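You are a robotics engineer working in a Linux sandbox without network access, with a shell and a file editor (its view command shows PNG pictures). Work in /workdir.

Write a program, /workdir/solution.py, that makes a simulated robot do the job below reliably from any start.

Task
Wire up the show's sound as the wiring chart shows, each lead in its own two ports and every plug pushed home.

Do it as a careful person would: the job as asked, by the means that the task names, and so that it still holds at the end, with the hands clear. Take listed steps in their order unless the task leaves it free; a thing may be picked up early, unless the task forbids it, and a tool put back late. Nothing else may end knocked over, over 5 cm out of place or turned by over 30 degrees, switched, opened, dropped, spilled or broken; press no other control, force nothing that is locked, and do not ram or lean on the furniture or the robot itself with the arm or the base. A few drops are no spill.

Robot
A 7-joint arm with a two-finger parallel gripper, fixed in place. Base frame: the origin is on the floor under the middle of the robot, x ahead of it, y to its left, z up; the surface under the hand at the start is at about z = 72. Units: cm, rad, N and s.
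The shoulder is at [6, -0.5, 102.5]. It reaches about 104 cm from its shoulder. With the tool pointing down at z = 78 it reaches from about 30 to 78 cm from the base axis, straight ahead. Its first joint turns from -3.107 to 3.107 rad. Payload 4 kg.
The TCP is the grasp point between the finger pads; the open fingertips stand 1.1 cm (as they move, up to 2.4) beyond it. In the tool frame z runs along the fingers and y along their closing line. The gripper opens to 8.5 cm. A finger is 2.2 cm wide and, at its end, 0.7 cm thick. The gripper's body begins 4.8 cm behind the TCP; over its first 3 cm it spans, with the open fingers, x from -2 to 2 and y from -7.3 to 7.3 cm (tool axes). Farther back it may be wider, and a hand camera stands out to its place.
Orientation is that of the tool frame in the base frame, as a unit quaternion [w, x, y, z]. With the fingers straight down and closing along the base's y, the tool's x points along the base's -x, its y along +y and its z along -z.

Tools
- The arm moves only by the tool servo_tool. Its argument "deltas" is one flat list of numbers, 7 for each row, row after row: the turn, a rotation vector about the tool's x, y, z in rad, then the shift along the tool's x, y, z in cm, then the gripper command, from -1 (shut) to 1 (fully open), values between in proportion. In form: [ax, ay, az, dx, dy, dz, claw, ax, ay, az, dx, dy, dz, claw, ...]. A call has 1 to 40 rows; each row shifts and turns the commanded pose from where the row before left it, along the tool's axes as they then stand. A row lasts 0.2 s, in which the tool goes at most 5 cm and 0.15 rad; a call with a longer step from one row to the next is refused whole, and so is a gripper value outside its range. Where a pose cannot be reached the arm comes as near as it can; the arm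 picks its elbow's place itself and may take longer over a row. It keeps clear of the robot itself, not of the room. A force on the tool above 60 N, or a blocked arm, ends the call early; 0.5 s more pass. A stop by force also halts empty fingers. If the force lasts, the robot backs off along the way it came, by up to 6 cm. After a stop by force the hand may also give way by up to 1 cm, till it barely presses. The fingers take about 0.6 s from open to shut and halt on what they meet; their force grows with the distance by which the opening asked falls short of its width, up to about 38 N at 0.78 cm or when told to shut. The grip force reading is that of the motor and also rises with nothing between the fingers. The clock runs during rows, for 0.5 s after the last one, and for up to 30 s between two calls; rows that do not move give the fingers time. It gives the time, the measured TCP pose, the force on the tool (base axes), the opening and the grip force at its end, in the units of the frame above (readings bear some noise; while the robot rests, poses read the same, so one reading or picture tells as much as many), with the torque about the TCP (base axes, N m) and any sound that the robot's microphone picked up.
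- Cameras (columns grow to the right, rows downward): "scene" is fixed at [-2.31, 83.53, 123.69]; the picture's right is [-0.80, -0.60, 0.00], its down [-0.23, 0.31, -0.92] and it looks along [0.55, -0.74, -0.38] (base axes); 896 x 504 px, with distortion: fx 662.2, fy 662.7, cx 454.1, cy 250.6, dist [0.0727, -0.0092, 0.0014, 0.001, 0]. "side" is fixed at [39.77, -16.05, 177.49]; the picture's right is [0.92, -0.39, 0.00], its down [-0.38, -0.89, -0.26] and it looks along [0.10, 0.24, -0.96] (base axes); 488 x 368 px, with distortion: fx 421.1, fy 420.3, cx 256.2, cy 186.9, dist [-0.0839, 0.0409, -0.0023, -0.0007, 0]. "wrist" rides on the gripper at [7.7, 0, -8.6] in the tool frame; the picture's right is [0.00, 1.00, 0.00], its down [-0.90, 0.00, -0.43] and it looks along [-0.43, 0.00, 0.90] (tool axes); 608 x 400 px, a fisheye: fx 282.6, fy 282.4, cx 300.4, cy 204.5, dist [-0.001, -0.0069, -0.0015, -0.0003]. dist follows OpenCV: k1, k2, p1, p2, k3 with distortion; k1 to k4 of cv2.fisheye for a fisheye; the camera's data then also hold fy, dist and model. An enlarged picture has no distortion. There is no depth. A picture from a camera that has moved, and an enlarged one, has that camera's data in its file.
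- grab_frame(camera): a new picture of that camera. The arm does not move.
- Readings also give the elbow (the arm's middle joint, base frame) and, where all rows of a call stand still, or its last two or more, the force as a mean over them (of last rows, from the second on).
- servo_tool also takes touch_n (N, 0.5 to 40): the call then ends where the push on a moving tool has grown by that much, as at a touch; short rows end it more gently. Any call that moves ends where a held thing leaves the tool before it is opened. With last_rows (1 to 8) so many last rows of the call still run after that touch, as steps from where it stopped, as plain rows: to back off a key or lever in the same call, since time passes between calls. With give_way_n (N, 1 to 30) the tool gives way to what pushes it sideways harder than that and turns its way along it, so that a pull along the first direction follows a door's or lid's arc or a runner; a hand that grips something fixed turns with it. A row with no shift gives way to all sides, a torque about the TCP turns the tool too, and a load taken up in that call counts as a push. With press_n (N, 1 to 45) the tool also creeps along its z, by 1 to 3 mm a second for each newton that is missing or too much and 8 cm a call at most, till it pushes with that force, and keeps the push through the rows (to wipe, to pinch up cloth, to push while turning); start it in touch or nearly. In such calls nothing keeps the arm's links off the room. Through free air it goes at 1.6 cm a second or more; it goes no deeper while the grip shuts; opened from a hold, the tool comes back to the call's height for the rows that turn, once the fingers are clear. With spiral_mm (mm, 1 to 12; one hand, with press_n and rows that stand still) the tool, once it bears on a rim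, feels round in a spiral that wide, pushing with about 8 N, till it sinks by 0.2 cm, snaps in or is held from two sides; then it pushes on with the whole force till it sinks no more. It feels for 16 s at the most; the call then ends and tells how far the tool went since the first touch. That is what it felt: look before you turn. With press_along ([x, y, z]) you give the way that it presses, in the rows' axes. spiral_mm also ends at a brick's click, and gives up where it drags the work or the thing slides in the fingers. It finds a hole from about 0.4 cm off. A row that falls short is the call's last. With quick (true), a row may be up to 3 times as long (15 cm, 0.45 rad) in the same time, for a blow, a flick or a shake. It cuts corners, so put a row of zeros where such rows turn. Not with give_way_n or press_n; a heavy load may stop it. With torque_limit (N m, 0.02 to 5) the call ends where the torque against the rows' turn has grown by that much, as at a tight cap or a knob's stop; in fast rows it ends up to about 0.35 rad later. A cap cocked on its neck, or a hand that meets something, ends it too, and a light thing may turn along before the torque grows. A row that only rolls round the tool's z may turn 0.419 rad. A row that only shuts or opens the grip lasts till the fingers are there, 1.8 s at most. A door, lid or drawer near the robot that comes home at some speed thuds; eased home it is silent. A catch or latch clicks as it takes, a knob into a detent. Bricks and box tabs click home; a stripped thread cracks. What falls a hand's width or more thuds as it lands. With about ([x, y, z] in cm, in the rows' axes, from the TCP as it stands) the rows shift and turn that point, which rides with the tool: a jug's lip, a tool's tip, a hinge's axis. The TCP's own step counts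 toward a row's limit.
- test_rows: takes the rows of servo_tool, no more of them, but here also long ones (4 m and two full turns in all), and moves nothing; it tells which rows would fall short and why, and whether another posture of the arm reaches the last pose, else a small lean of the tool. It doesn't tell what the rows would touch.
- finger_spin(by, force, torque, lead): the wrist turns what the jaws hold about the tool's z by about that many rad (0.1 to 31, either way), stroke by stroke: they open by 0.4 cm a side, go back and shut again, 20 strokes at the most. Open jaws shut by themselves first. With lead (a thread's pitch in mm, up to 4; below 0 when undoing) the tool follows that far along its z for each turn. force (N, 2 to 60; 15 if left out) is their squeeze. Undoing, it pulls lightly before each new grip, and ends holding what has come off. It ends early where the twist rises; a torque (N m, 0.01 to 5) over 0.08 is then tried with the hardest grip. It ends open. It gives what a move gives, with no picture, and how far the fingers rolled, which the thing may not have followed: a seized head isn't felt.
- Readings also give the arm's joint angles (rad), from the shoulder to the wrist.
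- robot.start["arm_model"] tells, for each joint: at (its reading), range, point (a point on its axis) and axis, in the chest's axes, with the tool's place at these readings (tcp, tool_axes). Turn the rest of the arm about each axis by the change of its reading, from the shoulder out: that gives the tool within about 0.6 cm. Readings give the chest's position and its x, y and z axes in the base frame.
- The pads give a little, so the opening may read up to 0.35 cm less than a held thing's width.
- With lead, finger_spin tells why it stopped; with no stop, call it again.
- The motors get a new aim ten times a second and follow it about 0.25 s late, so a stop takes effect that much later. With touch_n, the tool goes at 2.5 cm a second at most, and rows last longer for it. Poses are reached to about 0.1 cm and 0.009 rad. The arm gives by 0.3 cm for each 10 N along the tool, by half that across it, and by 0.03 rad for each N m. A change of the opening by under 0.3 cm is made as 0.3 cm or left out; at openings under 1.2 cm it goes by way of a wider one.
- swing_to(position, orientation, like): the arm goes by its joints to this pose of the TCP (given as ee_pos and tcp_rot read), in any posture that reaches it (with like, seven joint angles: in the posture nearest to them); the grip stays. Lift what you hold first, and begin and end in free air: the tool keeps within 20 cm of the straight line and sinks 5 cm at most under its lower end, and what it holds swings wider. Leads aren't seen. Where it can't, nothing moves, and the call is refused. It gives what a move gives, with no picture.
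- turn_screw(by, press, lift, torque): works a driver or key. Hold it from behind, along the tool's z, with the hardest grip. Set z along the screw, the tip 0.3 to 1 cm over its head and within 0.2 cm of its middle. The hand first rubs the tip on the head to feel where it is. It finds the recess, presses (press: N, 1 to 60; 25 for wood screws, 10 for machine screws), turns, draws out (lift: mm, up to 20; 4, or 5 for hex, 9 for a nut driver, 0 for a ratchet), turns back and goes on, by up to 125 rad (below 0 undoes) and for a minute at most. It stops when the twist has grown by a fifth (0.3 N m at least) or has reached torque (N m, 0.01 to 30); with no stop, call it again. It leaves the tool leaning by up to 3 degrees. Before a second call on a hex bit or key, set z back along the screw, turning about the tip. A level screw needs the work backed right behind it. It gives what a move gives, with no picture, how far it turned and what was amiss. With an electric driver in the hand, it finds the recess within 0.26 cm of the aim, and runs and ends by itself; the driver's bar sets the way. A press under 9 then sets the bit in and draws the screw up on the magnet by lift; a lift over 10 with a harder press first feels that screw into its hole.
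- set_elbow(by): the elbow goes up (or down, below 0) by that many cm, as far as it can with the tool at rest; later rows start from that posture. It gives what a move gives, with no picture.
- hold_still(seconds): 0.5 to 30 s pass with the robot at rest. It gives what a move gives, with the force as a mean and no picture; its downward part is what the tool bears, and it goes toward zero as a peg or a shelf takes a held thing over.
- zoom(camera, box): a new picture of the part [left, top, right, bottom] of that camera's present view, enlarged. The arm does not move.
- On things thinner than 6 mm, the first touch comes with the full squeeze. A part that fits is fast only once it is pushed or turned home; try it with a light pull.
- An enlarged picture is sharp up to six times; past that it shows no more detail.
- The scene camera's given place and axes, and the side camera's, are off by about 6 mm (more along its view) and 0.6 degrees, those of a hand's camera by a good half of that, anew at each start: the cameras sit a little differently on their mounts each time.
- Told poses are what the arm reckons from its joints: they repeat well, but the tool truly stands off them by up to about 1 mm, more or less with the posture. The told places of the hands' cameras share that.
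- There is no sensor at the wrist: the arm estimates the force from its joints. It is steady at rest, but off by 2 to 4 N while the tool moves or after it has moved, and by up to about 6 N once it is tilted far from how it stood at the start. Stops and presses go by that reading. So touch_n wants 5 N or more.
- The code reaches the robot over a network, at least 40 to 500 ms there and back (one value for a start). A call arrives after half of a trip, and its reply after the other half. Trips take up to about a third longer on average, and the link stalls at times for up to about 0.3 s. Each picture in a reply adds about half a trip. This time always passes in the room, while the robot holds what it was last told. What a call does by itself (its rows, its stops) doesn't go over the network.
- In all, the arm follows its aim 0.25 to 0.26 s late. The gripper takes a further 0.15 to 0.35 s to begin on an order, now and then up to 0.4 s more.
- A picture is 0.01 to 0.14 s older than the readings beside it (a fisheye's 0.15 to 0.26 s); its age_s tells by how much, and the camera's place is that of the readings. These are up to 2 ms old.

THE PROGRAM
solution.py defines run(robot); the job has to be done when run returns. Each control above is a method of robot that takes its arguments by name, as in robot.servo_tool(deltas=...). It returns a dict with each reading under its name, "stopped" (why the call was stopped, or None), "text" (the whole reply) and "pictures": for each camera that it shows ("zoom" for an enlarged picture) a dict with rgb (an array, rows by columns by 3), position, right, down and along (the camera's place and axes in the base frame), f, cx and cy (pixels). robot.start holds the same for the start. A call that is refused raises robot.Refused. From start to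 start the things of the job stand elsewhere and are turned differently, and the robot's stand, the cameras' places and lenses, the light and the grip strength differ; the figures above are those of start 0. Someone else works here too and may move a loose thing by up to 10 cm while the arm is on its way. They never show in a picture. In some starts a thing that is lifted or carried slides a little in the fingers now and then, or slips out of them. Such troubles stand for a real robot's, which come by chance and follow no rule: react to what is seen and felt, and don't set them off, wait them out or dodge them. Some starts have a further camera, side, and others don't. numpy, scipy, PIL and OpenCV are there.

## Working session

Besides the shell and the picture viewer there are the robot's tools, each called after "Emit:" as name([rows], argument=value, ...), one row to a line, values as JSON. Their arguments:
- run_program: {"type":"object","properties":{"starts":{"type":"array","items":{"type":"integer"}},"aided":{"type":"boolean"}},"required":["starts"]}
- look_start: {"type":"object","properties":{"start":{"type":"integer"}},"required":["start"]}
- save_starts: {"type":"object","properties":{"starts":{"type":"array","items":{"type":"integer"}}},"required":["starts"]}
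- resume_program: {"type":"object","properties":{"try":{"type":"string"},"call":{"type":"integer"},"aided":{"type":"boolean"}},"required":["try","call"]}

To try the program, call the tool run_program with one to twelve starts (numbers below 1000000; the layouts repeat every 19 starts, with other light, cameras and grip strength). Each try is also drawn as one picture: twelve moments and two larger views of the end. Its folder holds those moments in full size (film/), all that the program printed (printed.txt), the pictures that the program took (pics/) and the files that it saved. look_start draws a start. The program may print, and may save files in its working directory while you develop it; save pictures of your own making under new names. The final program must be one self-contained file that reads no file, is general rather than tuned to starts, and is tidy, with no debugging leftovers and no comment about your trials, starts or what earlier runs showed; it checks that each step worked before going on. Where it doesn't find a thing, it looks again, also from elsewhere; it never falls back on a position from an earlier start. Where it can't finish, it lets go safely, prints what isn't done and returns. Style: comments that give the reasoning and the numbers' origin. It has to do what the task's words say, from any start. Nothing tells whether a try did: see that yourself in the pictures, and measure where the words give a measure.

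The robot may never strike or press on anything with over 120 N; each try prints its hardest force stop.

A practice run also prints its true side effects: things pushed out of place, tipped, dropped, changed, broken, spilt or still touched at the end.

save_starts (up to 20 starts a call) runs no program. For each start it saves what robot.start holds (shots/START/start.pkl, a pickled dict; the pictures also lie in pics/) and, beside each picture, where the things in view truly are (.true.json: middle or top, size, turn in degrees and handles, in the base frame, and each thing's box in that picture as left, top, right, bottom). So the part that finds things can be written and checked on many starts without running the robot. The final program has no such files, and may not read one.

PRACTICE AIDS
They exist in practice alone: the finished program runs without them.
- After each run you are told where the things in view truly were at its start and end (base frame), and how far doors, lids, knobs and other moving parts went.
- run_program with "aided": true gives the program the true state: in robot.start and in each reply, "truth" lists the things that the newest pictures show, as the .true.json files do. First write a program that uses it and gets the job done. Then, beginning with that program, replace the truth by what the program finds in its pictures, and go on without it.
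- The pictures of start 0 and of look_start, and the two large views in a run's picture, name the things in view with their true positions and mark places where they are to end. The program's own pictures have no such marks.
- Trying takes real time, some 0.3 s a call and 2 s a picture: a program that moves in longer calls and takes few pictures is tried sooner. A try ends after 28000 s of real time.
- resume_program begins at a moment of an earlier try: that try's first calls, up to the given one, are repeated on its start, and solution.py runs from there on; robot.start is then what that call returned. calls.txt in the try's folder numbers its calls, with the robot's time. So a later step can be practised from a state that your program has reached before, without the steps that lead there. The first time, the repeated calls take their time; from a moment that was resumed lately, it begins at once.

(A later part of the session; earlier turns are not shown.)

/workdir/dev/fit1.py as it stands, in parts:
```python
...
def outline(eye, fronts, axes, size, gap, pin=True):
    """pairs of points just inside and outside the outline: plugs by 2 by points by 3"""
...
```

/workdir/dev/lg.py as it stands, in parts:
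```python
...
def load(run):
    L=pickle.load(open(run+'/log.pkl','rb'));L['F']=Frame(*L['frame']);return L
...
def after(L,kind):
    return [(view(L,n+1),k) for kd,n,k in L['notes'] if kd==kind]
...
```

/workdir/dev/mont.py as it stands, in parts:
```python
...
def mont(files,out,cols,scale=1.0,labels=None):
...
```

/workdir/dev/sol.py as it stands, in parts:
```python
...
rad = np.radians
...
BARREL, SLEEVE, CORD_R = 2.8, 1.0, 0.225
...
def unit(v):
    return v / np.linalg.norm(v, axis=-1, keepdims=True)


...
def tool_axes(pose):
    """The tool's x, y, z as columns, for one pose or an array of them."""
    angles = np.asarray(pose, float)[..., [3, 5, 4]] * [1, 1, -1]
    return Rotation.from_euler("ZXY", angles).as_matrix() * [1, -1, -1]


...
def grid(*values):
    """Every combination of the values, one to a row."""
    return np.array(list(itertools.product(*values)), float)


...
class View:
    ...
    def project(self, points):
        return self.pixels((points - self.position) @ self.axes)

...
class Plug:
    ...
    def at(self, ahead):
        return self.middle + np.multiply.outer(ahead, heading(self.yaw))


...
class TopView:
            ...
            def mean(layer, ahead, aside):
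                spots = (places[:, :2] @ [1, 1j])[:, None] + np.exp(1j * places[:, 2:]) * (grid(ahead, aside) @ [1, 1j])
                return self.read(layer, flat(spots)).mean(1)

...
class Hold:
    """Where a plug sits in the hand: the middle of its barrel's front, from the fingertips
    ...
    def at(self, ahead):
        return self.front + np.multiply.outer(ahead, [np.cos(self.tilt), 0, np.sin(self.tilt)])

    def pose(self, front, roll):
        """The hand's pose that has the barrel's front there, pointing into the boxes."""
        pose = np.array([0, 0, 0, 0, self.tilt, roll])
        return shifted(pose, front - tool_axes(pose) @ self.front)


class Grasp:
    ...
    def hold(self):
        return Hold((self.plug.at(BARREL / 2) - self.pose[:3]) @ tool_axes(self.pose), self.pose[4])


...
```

```bash
cd /workdir; python3 dev/fit1.py 0 1 2 3 9 11
```

```text
0  0 T green  q=0.51 along -0.05 down  0.18 pitch   0.5 y -0.09 | 0  1 P green  q=0.64 along -0.20 down  0.34 pitch   1.5 y -0.09
0  2 T green  q=0.57 along -0.37 down  1.42 pitch   8.2 y -0.04 | 0  3 P green  q=0.56 along -0.08 down  0.35 pitch   2.5 y -0.25
0  4 T yellow q=0.55 along -0.07 down  0.33 pitch   2.3 y  0.12 | 0  5 P yellow q=0.58 along -0.11 down  0.40 pitch   3.5 y -0.09
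0  6 T orange q=0.55 along -0.06 down  0.40 pitch   2.0 y -0.08 | 0  7 P orange q=0.63 along -0.20 down  0.56 pitch   3.0 y  0.07
0  8 T red    q=0.54 along -0.09 down  0.28 pitch   1.5 y  0.14 | 0  9 P red    q=0.63 along -0.16 down  0.49 pitch   3.5 y  0.02
0 10 T red    q=0.52 along -0.10 down  0.41 pitch   3.0 y  0.14 | 0 11 P red    q=0.60 along -0.13 down  0.34 pitch   2.5 y -0.05
0 12 T blue   q=0.49 along -0.07 down  0.31 pitch   2.5 y  0.08 | 0 13 P blue   q=0.59 along -0.13 down  0.54 pitch   6.5 y -0.06
0 14 T blue   q=0.50 along -0.09 down  0.28 pitch   0.0 y  0.13 | 0 15 P blue   q=0.58 along -0.10 down  0.37 pitch   1.8 y  0.03
0 16 T white  q=0.50 along -0.54 down  1.94 pitch  29.5 y -0.33 | 0 17 P white  q=0.49 along -0.80 down  2.19 pitch  13.5 y -0.03
0 18 T white  q=0.50 along -0.66 down  2.16 pitch  31.8 y -0.28 | 0 19 P white  q=0.53 along -0.77 down  2.21 pitch  15.3 y  0.07
1  0 T green  q=0.45 along  0.01 down  0.15 pitch   1.5 y -0.04 | 1  1 P green  q=0.60 along -0.11 down  0.03 pitch  -0.5 y -0.14
1  2 T green  q=0.52 along  0.07 down -0.59 pitch  -3.2 y -0.09 | 1  3 P green  q=0.57 along  0.03 down -0.34 pitch  -0.7 y -0.14
1  4 T green  q=0.48 along  0.08 down -0.72 pitch  -4.2 y -0.06 | 1  5 P green  q=0.54 along  0.08 down -0.58 pitch  -2.8 y -0.07
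1  6 T green  q=0.49 along -0.37 down  0.68 pitch   8.5 y -0.15 | 1  7 P green  q=0.61 along  0.02 down -0.56 pitch  -1.5 y -0.13
1  8 T yellow q=0.54 along -0.02 down  0.13 pitch  -0.5 y  0.00 | 1  9 P yellow q=0.55 along -0.03 down  0.27 pitch   2.5 y -0.03
1 10 T yellow q=0.57 along -0.06 down  0.10 pitch  -1.2 y  0.06 | 1 11 P yellow q=0.60 along -0.50 down  1.58 pitch  12.2 y -0.13
1 12 T orange q=0.58 along -0.04 down  0.27 pitch   2.3 y -0.18 | 1 13 P orange q=0.68 along -0.14 down  0.28 pitch   2.5 y -0.10
1 14 T orange q=0.56 along -0.01 down  0.09 pitch   0.2 y -0.15 | 1 15 P orange q=0.68 along -0.15 down  0.04 pitch  -0.5 y -0.13
1 16 T blue   q=0.47 along -0.03 down  0.22 pitch   1.5 y -0.00 | 1 17 P blue   q=0.59 along -0.08 down  0.21 pitch   0.0 y -0.08
1 18 T blue   q=0.49 along -0.05 down  0.27 pitch   2.5 y  0.06 | 1 19 P blue   q=0.54 along -0.06 down  0.18 pitch  -0.2 y -0.05
1 20 T red    q=0.51 along -0.03 down  0.30 pitch   4.2 y  0.08 | 1 21 P red    q=0.60 along -0.02 down  0.25 pitch   2.5 y -0.01
1 22 T red    q=0.54 along -0.46 down  1.28 pitch   4.5 y  0.01 | 1 23 P red    q=0.55 along -0.11 down  0.23 pitch   1.0 y -0.08
1 24 T white  q=0.54 along -0.10 down  0.18 pitch   1.0 y -0.25 | 1 25 P white  q=0.51 along -0.71 down  1.76 pitch   9.0 y -0.19
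1 26 T white  q=0.53 along -0.06 down  0.12 pitch   0.5 y -0.21 | 1 27 P white  q=0.51 along -0.65 down  1.83 pitch  13.5 y -0.28
1 28 T white  q=0.46 along -0.47 down  1.53 pitch   8.8 y -0.32 | 1 29 P white  q=0.52 along -0.57 down  1.83 pitch  11.3 y -0.15
1 30 T white  q=0.51 along -0.41 down  1.41 pitch  26.0 y  0.12 | 1 31 P white  q=0.55 along -0.39 down  1.44 pitch  13.2 y -0.27
1 32 T white  q=0.50 along -0.55 down  1.80 pitch  13.5 y -0.31 | 1 33 P white  q=0.48 along -0.63 down  1.93 pitch  13.8 y -0.13
1 34 T white  q=0.59 along -0.08 down  0.19 pitch   2.5 y -0.05 | 1 35 P white  q=0.57 along -0.54 down  1.72 pitch  12.0 y -0.26
1 36 T green  q=0.56 along -0.02 down -0.18 pitch  -0.5 y -0.06 | 1 37 P green  q=0.57 along -0.00 down  0.13 pitch   3.7 y -0.10
2  0 T green  q=0.50 along -0.01 down  0.07 pitch  -0.5 y  0.04 | 2  1 P green  q=0.60 along  0.01 down  0.22 pitch   1.0 y -0.07
2  2 T green  q=0.51 along -0.03 down  0.41 pitch   3.0 y  0.02 | 2  3 P green  q=0.60 along  0.04 down  0.42 pitch   1.5 y -0.04
2  4 T yellow q=0.58 along -0.15 down  0.49 pitch   3.5 y  0.02 | 2  5 P yellow q=0.61 along -0.16 down  0.49 pitch   4.8 y -0.01
2  6 T yellow q=0.60 along -0.16 down  0.52 pitch   4.3 y  0.02 | 2  7 P yellow q=0.59 along -0.21 down  0.72 pitch   7.5 y -0.01
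2  8 T orange q=0.57 along -0.11 down  0.03 pitch  -1.5 y -0.03 | 2  9 P orange q=0.62 along -0.03 down  0.42 pitch   2.5 y -0.01
2 10 T orange q=0.56 along -0.04 down  0.04 pitch  -0.8 y -0.01 | 2 11 P orange q=0.59 along -0.01 down  0.25 pitch   0.5 y -0.08
2 12 T red    q=0.52 along -0.11 down  0.64 pitch   6.2 y -0.06 | 2 13 P red    q=0.61 along -0.17 down  0.56 pitch   4.5 y  0.10
2 14 T red    q=0.55 along -0.12 down  0.60 pitch   5.5 y -0.18 | 2 15 P red    q=0.62 along -0.13 down  0.48 pitch   4.8 y -0.15
2 16 T blue   q=0.51 along -0.14 down  0.47 pitch   2.5 y -0.00 | 2 17 P blue   q=0.59 along -0.14 down  0.38 pitch   2.8 y -0.00
2 18 T blue   q=0.51 along -0.06 down  0.41 pitch   4.0 y -0.01 | 2 19 P blue   q=0.58 along -0.16 down  0.46 pitch   3.5 y  0.04
2 20 T white  q=0.52 along -0.47 down  1.81 pitch  28.0 y -0.12 | 2 21 P white  q=0.42 along -0.63 down  2.23 pitch  15.5 y -0.16
2 22 T white  q=0.44 along -0.53 down  1.93 pitch  15.0 y  0.05 | 2 23 P white  q=0.48 along -0.54 down  1.93 pitch  10.5 y -0.14
3  0 T green  q=0.47 along -0.05 down  0.04 pitch  -1.0 y  0.09 | 3  1 P green  q=0.56 along -0.06 down  0.33 pitch   1.5 y  0.01
3  2 T yellow q=0.56 along -0.03 down  0.19 pitch  -1.2 y  0.21 | 3  3 P yellow q=0.55 along -0.45 down  1.32 pitch   1.5 y  0.18
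3  4 T yellow q=0.63 along -0.13 down -0.02 pitch   7.0 y  0.03 | 3  5 P yellow q=0.60 along -0.17 down  0.13 pitch   8.0 y -0.03
3  6 T green  q=0.49 along -0.06 down  0.41 pitch   2.5 y  0.07 | 3  7 P green  q=0.58 along -0.03 down  0.45 pitch   2.5 y  0.04
3  8 T green  q=0.43 along -0.09 down  0.16 pitch  -0.2 y -0.08 | 3  9 P green  q=0.59 along -0.13 down  0.29 pitch   0.5 y -0.10
3 10 T red    q=0.54 along -0.48 down  1.60 pitch   9.5 y  0.02 | 3 11 P red    q=0.59 along -0.00 down  0.66 pitch   3.2 y  0.01
3 12 T red    q=0.54 along  0.02 down  0.32 pitch   2.0 y -0.18 | 3 13 P red    q=0.61 along  0.02 down  0.63 pitch   5.0 y -0.17
3 14 T blue   q=0.50 along -0.49 down  1.53 pitch   5.5 y -0.02 | 3 15 P blue   q=0.57 along  0.05 down  0.46 pitch   2.5 y  0.01
3 16 T blue   q=0.52 along -0.03 down  0.27 pitch   0.8 y -0.02 | 3 17 P blue   q=0.58 along -0.00 down  0.47 pitch   3.0 y  0.01
3 18 T white  q=0.48 along -0.95 down -1.39 pitch -25.0 y  0.19 | 3 19 P white  q=0.38 along -0.62 down  2.09 pitch  13.8 y  0.20
3 20 T white  q=0.38 along -0.75 down  1.84 pitch  13.5 y -0.12 | 3 21 P white  q=0.51 along -0.60 down  1.09 pitch   4.5 y  0.01
3 22 T orange q=0.56 along -0.10 down  0.14 pitch  -0.5 y  0.10 | 3 23 P orange q=0.66 along -0.12 down  0.12 pitch  -1.0 y  0.06
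3 24 T orange q=0.51 along -0.44 down  1.75 pitch  26.7 y  0.26 | 3 25 P orange q=0.62 along -0.05 down  0.33 pitch   1.0 y  0.05
9  0 T green  q=0.50 along -0.03 down -0.09 pitch  -2.5 y  0.09 | 9  1 P green  q=0.63 along  0.05 down  0.46 pitch   4.0 y -0.03
9  2 T green  q=0.52 along -0.09 down  0.95 pitch  10.5 y -0.04 | 9  3 P green  q=0.67 along -0.07 down  0.41 pitch   2.5 y  0.03
9  4 T green  q=0.46 along  0.01 down  0.81 pitch  11.5 y  0.06 | 9  5 P green  q=0.64 along -0.01 down  0.22 pitch   0.5 y  0.01
9  6 T green  q=0.57 along -0.05 down -0.05 pitch  -1.5 y  0.07 | 9  7 P green  q=0.67 along -0.03 down  0.04 pitch  -0.8 y  0.06
9  8 T green  q=0.51 along -0.14 down  0.99 pitch  10.5 y  0.02 | 9  9 P green  q=0.65 along -0.10 down  0.55 pitch   4.5 y  0.04
9 10 T green  q=0.50 along -0.13 down  0.73 pitch   6.5 y  0.09 | 9 11 P green  q=0.63 along -0.05 down  0.55 pitch   4.5 y -0.02
9 12 T yellow q=0.61 along -0.13 down  0.47 pitch   4.5 y -0.05 | 9 13 P yellow q=0.64 along -0.07 down  0.47 pitch   4.5 y  0.05
9 14 T yellow q=0.57 along -0.33 down  1.29 pitch  27.5 y  0.16 | 9 15 P yellow q=0.61 along -0.05 down  0.29 pitch   1.5 y  0.12
9 16 T red    q=0.55 along -0.10 down  0.28 pitch   1.5 y -0.03 | 9 17 P red    q=0.61 along -0.07 down  0.41 pitch   3.5 y -0.03
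9 18 T red    q=0.56 along -0.08 down  0.24 pitch   0.0 y -0.04 | 9 19 P red    q=0.63 along -0.10 down  0.40 pitch   1.3 y  0.07
9 20 T orange q=0.60 along -0.07 down  0.04 pitch  -1.2 y  0.07 | 9 21 P orange q=0.58 along -0.44 down  1.96 pitch  14.0 y -0.15
9 22 T orange q=0.56 along -0.01 down -0.17 pitch  -2.5 y  0.09 | 9 23 P orange q=0.63 along  0.04 down  0.34 pitch   1.5 y  0.00
9 24 T orange q=0.63 along -0.04 down  0.31 pitch   1.5 y  0.09 | 9 25 P orange q=0.67 along -0.01 down  0.40 pitch   2.5 y  0.00
9 26 T orange q=0.61 along -0.09 down  0.04 pitch  -1.5 y  0.07 | 9 27 P orange q=0.66 along -0.06 down  0.13 pitch  -0.5 y  0.04
9 28 T orange q=0.57 along -0.06 down -0.26 pitch  -1.8 y -0.01 | 9 29 P orange q=0.63 along -0.03 down -0.30 pitch  -2.0 y -0.01
9 30 T orange q=0.59 along -0.07 down  0.19 pitch   0.0 y  0.07 | 9 31 P orange q=0.66 along -0.00 down  0.31 pitch   2.0 y  0.02
9 32 T blue   q=0.52 along -0.07 down  0.21 pitch   0.0 y -0.07 | 9 33 P blue   q=0.61 along -0.02 down  0.40 pitch   4.0 y -0.03
9 34 T blue   q=0.50 along -0.05 down  0.33 pitch   2.3 y -0.05 | 9 35 P blue   q=0.53 along -0.48 down  1.66 pitch  10.0 y  0.07
9 36 T white  q=0.39 along -0.61 down  1.81 pitch  14.5 y  0.20 | 9 37 P white  q=0.51 along -0.58 down  2.05 pitch  14.8 y  0.01
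9 38 T white  q=0.49 along -0.42 down  1.49 pitch  10.8 y  0.06 | 9 39 P white  q=0.53 along -0.44 down  1.67 pitch  12.0 y -0.00
9 40 T white  q=0.50 along -0.38 down  1.59 pitch  25.5 y -0.07 | 9 41 P white  q=0.50 along -0.53 down  2.08 pitch  13.5 y  0.01
9 42 T white  q=0.55 along -0.10 down -0.11 pitch  -1.0 y -0.02 | 9 43 P white  q=0.57 along -0.45 down  1.37 pitch   9.0 y -0.07
9 44 T white  q=0.47 along -0.45 down  1.33 pitch  14.7 y -0.04 | 9 45 P white  q=0.54 along -0.50 down  1.16 pitch   7.0 y -0.02
11  0 T green  q=0.50 along -0.05 down  0.00 pitch  -1.5 y -0.07 | 11  1 P green  q=0.63 along -0.09 down  0.32 pitch   2.5 y -0.04
11  2 T yellow q=0.58 along -0.04 down  0.29 pitch   0.8 y -0.03 | 11  3 P yellow q=0.61 along -0.08 down  0.24 pitch  -0.5 y  0.05
11  4 T green  q=0.50 along -0.04 down  0.08 pitch  -0.5 y -0.13 | 11  5 P green  q=0.64 along -0.05 down  0.14 pitch   0.0 y -0.09
11  6 T green  q=0.58 along -0.25 down  0.69 pitch   6.5 y -0.08 | 11  7 P green  q=0.60 along -0.13 down  0.26 pitch   3.3 y -0.03
11  8 T green  q=0.54 along -0.31 down  0.72 pitch   7.5 y -0.11 | 11  9 P green  q=0.60 along -0.25 down  0.82 pitch  11.5 y -0.10
11 10 T red    q=0.54 along  0.03 down  0.32 pitch   2.0 y -0.05 | 11 11 P red    q=0.61 along -0.06 down  0.24 pitch   0.5 y -0.04
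11 12 T red    q=0.57 along -0.46 down  1.48 pitch   8.5 y -0.06 | 11 13 P red    q=0.60 along -0.10 down  0.32 pitch   1.8 y -0.05
11 14 T blue   q=0.48 along -0.04 down  0.30 pitch   0.5 y -0.03 | 11 15 P blue   q=0.56 along -0.07 down  0.41 pitch   3.0 y  0.02
11 16 T blue   q=0.54 along -0.04 down  0.23 pitch  -0.5 y  0.00 | 11 17 P blue   q=0.59 along -0.18 down  0.51 pitch   2.5 y  0.00
11 18 T orange q=0.61 along -0.03 down  0.01 pitch  -1.5 y -0.10 | 11 19 P orange q=0.66 along -0.02 down -0.09 pitch  -1.8 y -0.08
11 20 T orange q=0.59 along -0.04 down -0.05 pitch  -1.5 y -0.07 | 11 21 P orange q=0.65 along -0.05 down  0.10 pitch  -0.5 y -0.09
11 22 T orange q=0.58 along  0.01 down  0.02 pitch  -0.5 y -0.05 | 11 23 P orange q=0.62 along  0.01 down  0.16 pitch   0.2 y -0.07
11 24 T orange q=0.58 along  0.03 down  0.26 pitch   0.5 y -0.13 | 11 25 P orange q=0.64 along -0.00 down  0.48 pitch   4.5 y -0.13
11 26 T orange q=0.61 along -0.01 down -0.01 pitch  -1.5 y -0.04 | 11 27 P orange q=0.65 along  0.04 down  0.15 pitch  -0.2 y -0.06
11 28 T white  q=0.54 along -0.09 down  0.34 pitch   3.5 y -0.20 | 11 29 P white  q=0.48 along -0.63 down  1.66 pitch   6.8 y -0.12
11 30 T white  q=0.47 along -0.40 down  1.67 pitch  26.5 y  0.16 | 11 31 P white  q=0.48 along -0.50 down  1.82 pitch  13.8 y -0.07
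0.19196057319641113
```

```bash
cd /workdir; cat > dev/fit2.py <<'E'
from fit1 import *
ims=[]
for s,i in ((2,5),(2,9),(2,21),(2,20),(3,5),(9,37)):
    L=load('runs/014_start%d'%s);v,k=after(L,'hand')[i]
    h=Hold(k['hold']['front'],k['hold']['tilt']);size=k['plug']['size'];A=tool_axes(k['pose'])
    p=outline(v.position,(k['pose'][:3]+A@h.front)[None],(A@(h.at(1)-h.front))[None],size,0)[0][0]
    p=np.r_[p,[k['pose'][:3]+A@h.at(size[2])]]
    im=bgr(255*(v.rgb/255.)**0.7)
    for q in v.project(p):cv2.circle(im,tuple(np.round(q*8).astype(int)),12,(255,0,255),-1,cv2.LINE_AA,3)
    ims.append(im[:,150:458])
mont(ims,'dev/m1.png',6,1.0)
E
python3 dev/fit2.py
```

```text
(no output)
```

View /workdir/dev/m1.png

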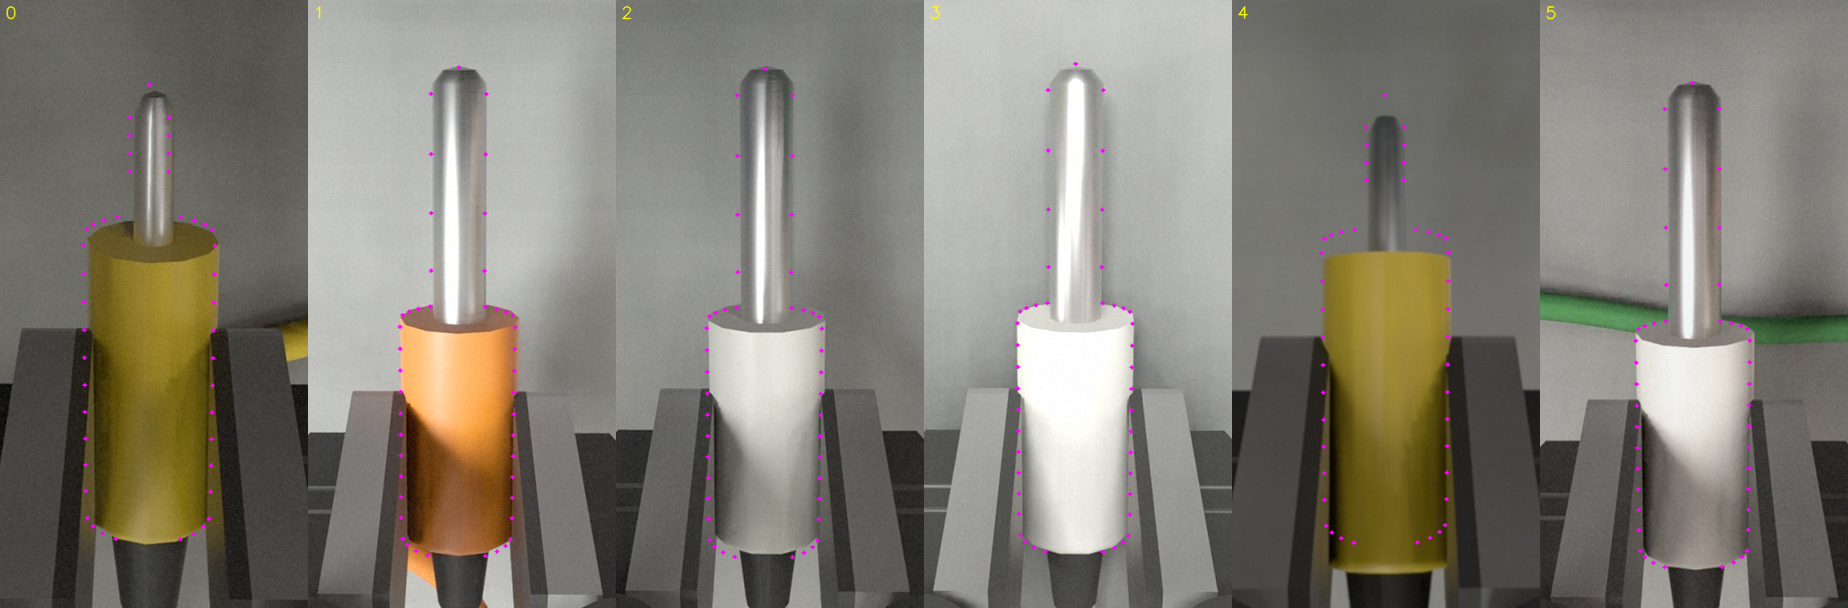

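```bash
cd /workdir; cat > dev/fit1.py <<'E'
from off1 import *

def outline(eye, fronts, axes, size, gap):
    """pairs of points just inside and outside the outline: plugs by 2 by points by 3"""
    r, pin_r, pin = size
    side = unit(np.cross(axes, eye - fronts)); near = np.cross(side, axes)
    ahead = ((eye - fronts) * axes).sum(-1)
    pairs = []
    for d in (-gap, gap):
        a = [np.r_[grid(np.linspace(-0.55, -0.1, 5), (-r - d, r + d), [0]), grid(np.linspace(0.6, pin - 0.35, 5), (-pin_r - d, pin_r + d), [0]),
                   grid([pin + d], np.linspace(-0.4, 0.4, 4) * pin_r, [0])]]
        a[0] = np.broadcast_to(a[0], (len(axes), *a[0].shape))
        for end, out, t in ((0, 1, rad([25, 40, 55, 125, 140, 155])), (-BARREL, -1, rad(np.linspace(45, 135, 10)))):
            rim = np.column_stack([np.full(len(t), end + 1.3 * out * d), r * np.cos(t), r * np.sin(t) * (1 if out > 0 else 0.9)])
            flip = np.column_stack([np.ones((len(axes), 2)), -out * np.sign(ahead - end)])
            a.append(rim * flip[:, None])
        pairs.append(fronts[:, None] + np.concatenate(a, 1) @ np.stack([axes, side, near], 1))
    return pairs

class Edges:
    def __init__(s, view):
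        s.view = view; s.cache = {}
    def score(s, fronts, axes, size, gap):
        v = s.view
        if gap not in s.cache:
            px = gap * v.f[0] / np.linalg.norm(fronts[0] - v.position)
            s.cache[gap] = cv2.GaussianBlur(v.rgb.astype(np.float32), (0, 0), 0.7 * px)
        im = s.cache[gap]
        a, b = [cv2.remap(im, v.project(p).astype(np.float32), None, cv2.INTER_LINEAR, borderMode=cv2.BORDER_REPLICATE) for p in outline(v.position, fronts, axes, size, gap)]
        e = np.linalg.norm(a - b, axis=-1)
        return (e / (e + 25)).mean(1)

def fit_hand(v, pose, hold, size):
    E = Edges(v); A = tool_axes(pose)
    ray = unit((pose[:3] - v.position) @ A + hold.at(0)) * [1, 0, 1]; cross = np.array([ray[2], 0, -ray[0]])
    def geo(c):
        ax = np.column_stack([np.cos(hold.tilt + c[:, 2]), c[:, 4], np.sin(hold.tilt + c[:, 2])])
        return hold.at(0) + c[:, :1] * cross + c[:, 1:2] * ray + c[:, 3:4] * [0, 1, 0], ax
    def sc(c, gap):
        f, ax = geo(c); return E.score(pose[:3] + f @ A.T, ax @ A.T, size, gap) - 0.01*((c[:,:3]/[0.6,0.5,0.25])**2).sum(1)
    c = grid(np.arange(-1.2, 1.21, 0.06), np.arange(-0.8, 0.81, 0.4), rad(np.arange(-30, 31, 3)), (-0.05, 0, 0.05), [0])
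    s = sc(c, 0.05); best = c[s.argmax()]
    for k, gap in ((1, 0.04), (0.7, 0.025), (0.5, 0.018), (0.3, 0.018), (0.2, 0.018)):
        c = best + grid(*[(0, -1, 1, -2, 2)] * 5) * [0.025, 0.15, rad(1.5), 0.025, 0.012] * k
        s = sc(c, gap); best = c[s.argmax()]
    f, ax = geo(best[None])
    return best, s.max(), f[0], ax[0]
if __name__=='__main__':
  for s in sys.argv[1:]:
    L=load('runs/014_start'+s);hs=after(L,'hand');print('start',s)
    for i,(v,k) in enumerate(hs):
        h=Hold(k['hold']['front'],k['hold']['tilt']);size=k['plug']['size'];t0=time.time()
        best,q,f,ax=fit_hand(v,k['pose'],h,size)
        d=f+size[2]*ax-h.at(size[2]);c,sn=np.cos(h.tilt),np.sin(h.tilt)
        print('%s %.2f %5.2f %5.2f %3.0f'%('%d%s'%(i,k['plug']['colour'][0]) if i%2==0 else '',q,d[0]*c+d[2]*sn,d[2]*c-d[0]*sn,np.degrees(best[2])),end=(' >' if i%2==0 else ' | ') if i%6!=5 else '\n')
    print()
E
python3 dev/fit1.py 0 1 2 3 9 11
```

```text
start 0
0g 0.55 -0.03 -0.08  -1 > 0.70 -0.15  0.02   0 | 2g 0.60 -0.06 -0.06  -1 > 0.66 -0.07 -0.06  -1 | 4y 0.59 -0.04 -0.13  -4 > 0.56 -0.08 -0.21  -5
6o 0.60 -0.01 -0.17  -2 > 0.71 -0.14 -0.21  -3 | 8r 0.60 -0.06 -0.20  -4 > 0.56 -0.12 -0.07  -3 | 10r 0.50 -0.06 -0.20  -4 > 0.60 -0.10  0.13   1
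12b 0.48 -0.05 -0.16  -4 > 0.55 -0.08  0.15   2 | 14b 0.51 -0.05 -0.14  -4 > 0.59 -0.06  0.20   1 | 16w 0.66 -0.04 -0.48  -6 > 0.68 -0.14 -0.35  -4
18w 0.64 -0.05 -0.31  -4 > 0.64 -0.12 -0.20  -2 | 
start 1
0g 0.53  0.00  0.01   0 > 0.68 -0.11 -0.14  -2 | 2g 0.57  0.10 -0.39   1 > 0.67  0.05 -0.35   0 | 4g 0.57  0.12 -0.37   2 > 0.66  0.09 -0.37   0
6g 0.56  0.00 -0.49   0 > 0.70  0.04 -0.24   4 | 8y 0.58 -0.01 -0.06  -2 > 0.53 -0.07  0.70  17 | 10y 0.63 -0.04 -0.17  -4 > 0.59 -0.07 -0.08  -2
12o 0.60 -0.05 -0.20  -3 > 0.74 -0.13 -0.12  -1 | 14o 0.61 -0.02 -0.21  -3 > 0.71 -0.15 -0.11  -2 | 16b 0.51 -0.02 -0.14  -3 > 0.56 -0.11  0.68  16
18b 0.49 -0.04 -0.13  -3 > 0.57 -0.03  0.04  -0 | 20r 0.54 -0.05 -0.03  -2 > 0.62 -0.01  0.03  -0 | 22r 0.48 -0.06  0.21   2 > 0.60 -0.10 -0.14  -4
24w 0.67 -0.09 -0.24  -3 > 0.66 -0.19 -0.60  -7 | 26w 0.61 -0.07 -0.50  -6 > 0.60 -0.16 -0.26  -3 | 28w 0.64 -0.03 -0.55  -6 > 0.59 -0.05 -0.28  -3
30w 0.60 -0.06 -0.02   1 > 0.68 -0.03 -0.01   1 | 32w 0.58 -0.07 -0.11  -2 > 0.58 -0.12 -0.34  -4 | 34w 0.58 -0.10 -0.37  -4 > 0.67 -0.10 -0.46  -5
36g 0.59 -0.04 -0.41  -3 > 0.65 -0.01 -0.34  -2 | 
start 2
0g 0.47 -0.01 -0.15  -2 > 0.67  0.04 -0.07  -1 | 2g 0.54 -0.17  1.21  21 > 0.67  0.08 -0.06  -2 | 4y 0.61 -0.05 -0.16  -4 > 0.60 -0.08  0.05  -1
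6y 0.61 -0.09 -0.06  -3 > 0.61 -0.11  0.11  -0 | 8o 0.56 -0.24  1.26  20 > 0.72 -0.00 -0.07  -1 | 10o 0.55 -0.15  1.12  18 > 0.73  0.01  0.03  -1
12r 0.56 -0.05 -0.14  -4 > 0.58 -0.10  0.03  -1 | 14r 0.59 -0.08 -0.04  -3 > 0.59 -0.07 -0.05  -2 | 16b 0.50 -0.07 -0.23  -5 > 0.61 -0.09 -0.02  -2
18b 0.54 -0.06  0.05  -2 > 0.60 -0.13  0.19   0 | 20w 0.67 -0.04 -0.35  -5 > 0.63  0.01 -0.21  -3 | 22w 0.58 -0.00 -0.43  -6 > 0.67  0.05 -0.08  -2

start 3
0g 0.36 -0.04 -0.04  -1 > 0.66 -0.01 -0.06  -0 | 2y 0.59 -0.02  0.02  -3 > 0.43 -0.23 -0.29 -13 | 4y 0.63 -0.13 -0.06   6 > 0.59 -0.15 -0.22   2
6g 0.51 -0.03 -0.26  -3 > 0.58  0.00  0.83  15 | 8g 0.48 -0.08 -0.27  -4 > 0.66 -0.10  0.06  -0 | 10r 0.44 -0.26 -0.56 -15 > 0.59  0.06  0.21  -0
12r 0.54  0.03 -0.17  -4 > 0.58  0.08  0.12  -0 | 14b 0.51  0.05 -0.17  -4 > 0.57  0.11  0.10   0 | 16b 0.54 -0.00 -0.19  -5 > 0.59  0.06 -0.01  -1
18w 0.51 -0.22 -0.04  -3 > 0.36 -0.76 -1.39 -23 | 20w 0.46 -0.65  1.63  15 > 0.63 -0.18 -0.56  -5 | 22o 0.58 -0.07 -0.31  -4 > 0.78 -0.07 -0.34  -3
24o 0.60 -0.03 -0.20  -2 > 0.65  0.01 -0.25  -3 | 
start 9
0g 0.47 -0.18  1.15  20 > 0.72  0.05 -0.15  -2 | 2g 0.56 -0.05 -0.24  -3 > 0.70 -0.03 -0.04  -1 | 4g 0.56  0.00 -0.20  -2 > 0.71  0.03 -0.02   0
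6g 0.53 -0.04  0.05   1 > 0.66  0.00  0.00   1 | 8g 0.53 -0.07 -0.34  -4 > 0.69 -0.06 -0.03  -0 | 10g 0.52 -0.07  0.27   3 > 0.65 -0.00  0.03   1
12y 0.63 -0.07 -0.09  -3 > 0.61 -0.00  0.03  -0 | 14y 0.58 -0.04 -0.23  -5 > 0.57 -0.02 -0.22  -5 | 16r 0.55 -0.08 -0.22  -5 > 0.55 -0.04  0.07   0
18r 0.53 -0.05 -0.20  -4 > 0.58 -0.04  0.06  -0 | 20o 0.66 -0.04 -0.08  -1 > 0.67  0.10 -0.25  -3 | 22o 0.57 -0.03 -0.65  -7 > 0.66  0.07 -0.05  -1
24o 0.67 -0.01 -0.24  -3 > 0.68  0.02 -0.39  -5 | 26o 0.58 -0.07 -0.44  -5 > 0.68 -0.02 -0.15  -2 | 28o 0.60 -0.05 -1.02  -8 > 0.69 -0.01 -0.87  -6
30o 0.61 -0.04 -0.24  -3 > 0.67  0.03  0.03   0 | 32b 0.52 -0.03 -0.25  -5 > 0.55  0.00  0.16   2 | 34b 0.50 -0.02 -0.27  -5 > 0.58  0.02  0.14   0
36w 0.62 -0.12 -0.29  -4 > 0.67 -0.00 -0.43  -5 | 38w 0.64  0.02  0.12   3 > 0.67  0.04  0.06   2 | 40w 0.62 -0.04 -0.55  -6 > 0.58  0.04 -0.37  -5
42w 0.65 -0.09 -0.20  -1 > 0.70 -0.04  0.13   3 | 44w 0.64 -0.13 -0.33  -2 > 0.65 -0.10  0.19   4 | 
start 11
0g 0.56 -0.03 -0.20  -2 > 0.73 -0.07 -0.12  -1 | 2y 0.63 -0.04  0.11  -1 > 0.62 -0.06 -0.03  -3 | 4g 0.53 -0.04  0.10   1 > 0.69 -0.04  0.07   0
6g 0.52 -0.07  0.40   9 > 0.70 -0.07  0.46  10 | 8g 0.42 -0.17  0.34   7 > 0.74 -0.13  0.44  10 | 10r 0.59  0.05 -0.11  -4 > 0.61 -0.05 -0.10  -4
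12r 0.55 -0.02 -0.06  -2 > 0.58 -0.06  0.06   0 | 14b 0.51 -0.00 -0.13  -4 > 0.57 -0.06 -0.00  -3 | 16b 0.53 -0.03 -0.06  -3 > 0.60 -0.11  0.08  -1
18o 0.59 -0.04 -0.40  -5 > 0.77 -0.01 -0.22  -2 | 20o 0.58 -0.05  0.09   0 > 0.71 -0.04 -0.04  -1 | 22o 0.63 -0.00 -0.23  -3 > 0.71  0.03 -0.04  -1
24o 0.57  0.03 -0.61  -8 > 0.76  0.01 -0.09  -1 | 26o 0.65 -0.01 -0.13  -2 > 0.72  0.05  0.10   1 | 28w 0.63 -0.12 -0.58  -7 > 0.69 -0.08 -0.30  -4
30w 0.61 -0.03 -0.27  -4 > 0.60 -0.05 -0.33  -4 | 
```

```bash
cd /workdir; cat > dev/fit1.py <<'E'
from off1 import *
P=dict(rear=0.0,tip=0.0,rr=0.88,pr=1.0,br=0.99)
def outline(eye, fronts, axes, size, gap):
    """pairs of points just inside and outside the outline: plugs by 2 by points by 3"""
    r, pin_r, pin = size; r=r*P['br'];pin_r=pin_r*P['pr']
    side = unit(np.cross(axes, eye - fronts)); near = np.cross(side, axes)
    ahead = ((eye - fronts) * axes).sum(-1)
    def rim(end, radius, angles):
        t = rad(angles); return np.column_stack([np.full(len(t), end), radius * np.cos(t), radius * np.sin(t)])
    pairs = []
    for d in (-gap, gap):
        a = np.r_[rim(d, r, -np.array([30, 40, 50, 58, 122, 130, 140, 150])),
                  rim(d, r, np.linspace(35, 145, 10)), rim(-BARREL+P['rear'] - d, P['rr'] * r, np.linspace(50, 130, 10)),
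                  grid(np.linspace(-0.55, -0.15, 3), (-r - d, r + d), [0]), grid(np.linspace(0.6, pin - 0.35, 3), (-pin_r - d, pin_r + d), [0]),
                  grid([pin+P['tip'] + d], np.linspace(-0.35, 0.35, 6) * pin_r, [0])]
        pairs.append(fronts[:, None] + a @ np.stack([axes, side, near], 1))
    w=np.ones((len(axes),len(a)));w[:,:8]=np.clip(ahead[:,None]/0.6,0,1)
    return pairs,w

class Edges:
    def __init__(s, view):
        s.view = view; s.cache = {}
    def score(s, fronts, axes, size, gap):
        v = s.view
        if gap not in s.cache:
            px = gap * v.f[0] / np.linalg.norm(fronts[0] - v.position)
            s.cache[gap] = cv2.GaussianBlur(v.rgb.astype(np.float32), (0, 0), 0.7 * px)
        im = s.cache[gap]
        pairs,w=outline(v.position, fronts, axes, size, gap)
        a, b = [cv2.remap(im, v.project(p).astype(np.float32), None, cv2.INTER_LINEAR, borderMode=cv2.BORDER_REPLICATE) for p in pairs]
        e = np.linalg.norm(a - b, axis=-1)
        return (w*e / (e + 20)+(1-w)*0.3).mean(1)

def fit_hand(v, pose, hold, size):
    E = Edges(v); A = tool_axes(pose)
    ax0=hold.at(1)-hold.at(0); down=np.array([-ax0[2],0,ax0[0]])
    ray = unit((pose[:3] - v.position) @ A + hold.at(0)) * [1, 0, 1]
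    def geo(c):
        ax = np.column_stack([np.cos(hold.tilt + c[:, 2]), c[:, 4], np.sin(hold.tilt + c[:, 2])])
        return hold.at(0) + c[:, :1] * ax0 + c[:, 1:2] * ray + c[:, 3:4] * [0, 1, 0], ax
    def sc(c, gap):
        f, ax = geo(c); return E.score(pose[:3] + f @ A.T, ax @ A.T, size, gap) - 0.005*((c[:,:3]/[0.6,0.5,0.25])**2).sum(1)
    c = grid(np.arange(-1.2, 1.21, 0.05), np.arange(-0.9, 0.91, 0.15), rad(np.arange(-30, 31, 3)), (-0.04, 0.04), [0])
    s = sc(c, 0.04); best = c[s.argmax()]
    for k, gap in ((1, 0.03), (0.7, 0.02), (0.5, 0.02), (0.3, 0.02), (0.2, 0.02)):
        c = best + grid(*[(0, -1, 1, -2, 2)] * 5) * [0.02, 0.06, rad(1.5), 0.025, 0.012] * k
        s = sc(c, gap); best = c[s.argmax()]
    f, ax = geo(best[None])
    return best, s.max(), f[0], ax[0]
if __name__=='__main__':
  for s in sys.argv[1:]:
    L=load('runs/014_start'+s);hs=after(L,'hand');print('start',s)
    for i,(v,k) in enumerate(hs):
        h=Hold(k['hold']['front'],k['hold']['tilt']);size=k['plug']['size'];t0=time.time()
        best,q,f,ax=fit_hand(v,k['pose'],h,size)
        d=f+size[2]*ax-h.at(size[2]);c,sn=np.cos(h.tilt),np.sin(h.tilt)
        print('%s %.2f %5.2f %3.0f'%('%d%s'%(i,k['plug']['colour'][0]) if i%2==0 else '',q,d[2]*c-d[0]*sn,np.degrees(best[2])),end=(' >' if i%2==0 else ' | ') if i%8!=7 else '\n')
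    print()
E
python3 dev/fit1.py 0 1 2 3 9 11
```

```text
start 0
0g 0.57  0.01   0 > 0.74 -0.03   0 | 2g 0.61  0.05   2 > 0.70  0.03   1 | 4y 0.62  0.17   1 > 0.63  0.07   1 | 6o 0.67 -0.00   0 > 0.78  0.04   0
8r 0.60  0.14   1 > 0.60  0.01   0 | 10r 0.53  0.01   0 > 0.68  0.02   0 | 12b 0.50  0.01   0 > 0.59 -0.02   0 | 14b 0.55  0.02   0 > 0.68  0.06   0
16w 0.72  0.00   0 > 0.74 -0.05  -0 | 18w 0.72  0.00   0 > 0.70 -0.01   1 | 
start 1
0g 0.57  0.01   1 > 0.71 -0.02   0 | 2g 0.62 -0.59  -1 > 0.71 -0.49  -1 | 4g 0.63 -0.53   0 > 0.70 -0.43   0 | 6g 0.64 -0.45   1 > 0.73 -0.49   1
8y 0.60  0.12   1 > 0.67 -0.03   0 | 10y 0.65  0.09   0 > 0.69  0.00  -0 | 12o 0.64  0.00   0 > 0.78 -0.08   0 | 14o 0.68 -0.00   0 > 0.75  0.01   1
16b 0.54  0.13   1 > 0.65  0.04   1 | 18b 0.54  0.12   1 > 0.65 -0.01   0 | 20r 0.56  0.12   1 > 0.65 -0.02   0 | 22r 0.58  0.14   2 > 0.69 -0.01   0
24w 0.73 -0.03   0 > 0.74 -0.06   0 | 26w 0.72 -0.01   0 > 0.68  0.03   1 | 28w 0.69  0.03   1 > 0.69 -0.06   0 | 30w 0.68  0.16   4 > 0.77  0.11   3
32w 0.73  0.01   1 > 0.67 -0.04   0 | 34w 0.62  0.04   1 > 0.75 -0.02   1 | 36g 0.64 -0.07   2 > 0.71 -0.13   2 | 
start 2
0g 0.47  0.76   5 > 0.72 -0.03   0 | 2g 0.56  0.07   0 > 0.71  0.03   0 | 4y 0.60  0.03   0 > 0.66  0.05   0 | 6y 0.63  0.08   0 > 0.70  0.08   0
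8o 0.66  0.07   0 > 0.78  0.02   0 | 10o 0.65  0.03   0 > 0.78  0.08   0 | 12r 0.56  0.08   0 > 0.63  0.02   0 | 14r 0.47  0.40   7 > 0.69  0.11   1
16b 0.52  0.22   1 > 0.63  0.03   0 | 18b 0.57  0.23   1 > 0.68  0.13   0 | 20w 0.76  0.07   0 > 0.70  0.07   0 | 22w 0.67  0.07   0 > 0.75  0.03  -0

start 3
0g 0.45  0.68   5 > 0.71 -0.04   1 | 2y 0.49  0.37  11 > 0.61  0.07   0 | 4y 0.60 -0.04  12 > 0.63  0.47  22 | 6g 0.54  0.05   1 > 0.68  0.03   1
8g 0.52  0.08   0 > 0.70  0.06   0 | 10r 0.49  0.16   1 > 0.64  0.25   1 | 12r 0.56  0.13   0 > 0.66  0.08   0 | 14b 0.52  0.22   1 > 0.63  0.06   0
16b 0.52  0.15   1 > 0.68  0.05   1 | 18w 0.56 -0.83  -8 > 0.46  0.79  -2 | 20w 0.60  1.52  13 > 0.64 -0.12   0 | 22o 0.65  0.03   1 > 0.80 -0.26  -2
24o 0.66 -0.00   1 > 0.74  0.01   1 | 
start 9
0g 0.49  0.66   5 > 0.75  0.01   0 | 2g 0.61 -0.05   0 > 0.74 -0.06  -0 | 4g 0.60 -0.08   0 > 0.74 -0.09  -0 | 6g 0.56 -0.25  -2 > 0.73 -0.28  -2
8g 0.57 -0.05   0 > 0.74 -0.05   0 | 10g 0.56 -0.13  -1 > 0.72 -0.19  -2 | 12y 0.60  0.14   1 > 0.66  0.00   1 | 14y 0.62  0.15   1 > 0.69  0.02   0
16r 0.55 -0.02   0 > 0.63  0.02   0 | 18r 0.53  0.18   1 > 0.67  0.03   0 | 20o 0.69 -0.02   0 > 0.73 -0.02   1 | 22o 0.63  0.02   1 > 0.74  0.04   1
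24o 0.71 -0.02   0 > 0.75 -0.07  -0 | 26o 0.67  0.01   0 > 0.75 -0.01   0 | 28o 0.65 -0.71  -4 > 0.76 -0.74  -4 | 30o 0.67  0.02   0 > 0.75 -0.02   0
32b 0.51  0.14   1 > 0.61  0.04   1 | 34b 0.51  0.00   0 > 0.66  0.06   0 | 36w 0.71 -0.01   0 > 0.75 -0.03   0 | 38w 0.74  0.11   3 > 0.75  0.10   3
40w 0.70 -0.06   0 > 0.67 -0.03   0 | 42w 0.73  0.21   5 > 0.77  0.24   5 | 44w 0.72  0.28   6 > 0.73  0.26   6 | 
start 11
0g 0.50  0.65   4 > 0.76 -0.01   0 | 2y 0.64  0.22   1 > 0.65  0.02   0 | 4g 0.59  0.00   0 > 0.72  0.16   2 | 6g 0.59  0.46  10 > 0.73  0.43  10
8g 0.60  0.46  11 > 0.76  0.46  10 | 10r 0.61  0.19   1 > 0.63  0.05   1 | 12r 0.59  0.19   2 > 0.67  0.15   2 | 14b 0.51  0.19   1 > 0.62  0.09   1
16b 0.52  0.22   1 > 0.69  0.08   0 | 18o 0.70  0.04   0 > 0.82 -0.35  -3 | 20o 0.70  0.01   0 > 0.77  0.00   0 | 22o 0.69  0.01   0 > 0.78  0.00   0
24o 0.58  0.07   0 > 0.80 -0.02   0 | 26o 0.70  0.04   0 > 0.78  0.05   0 | 28w 0.73  0.03   0 > 0.76 -0.02   0 | 30w 0.74  0.03   0 > 0.69 -0.01   0
```

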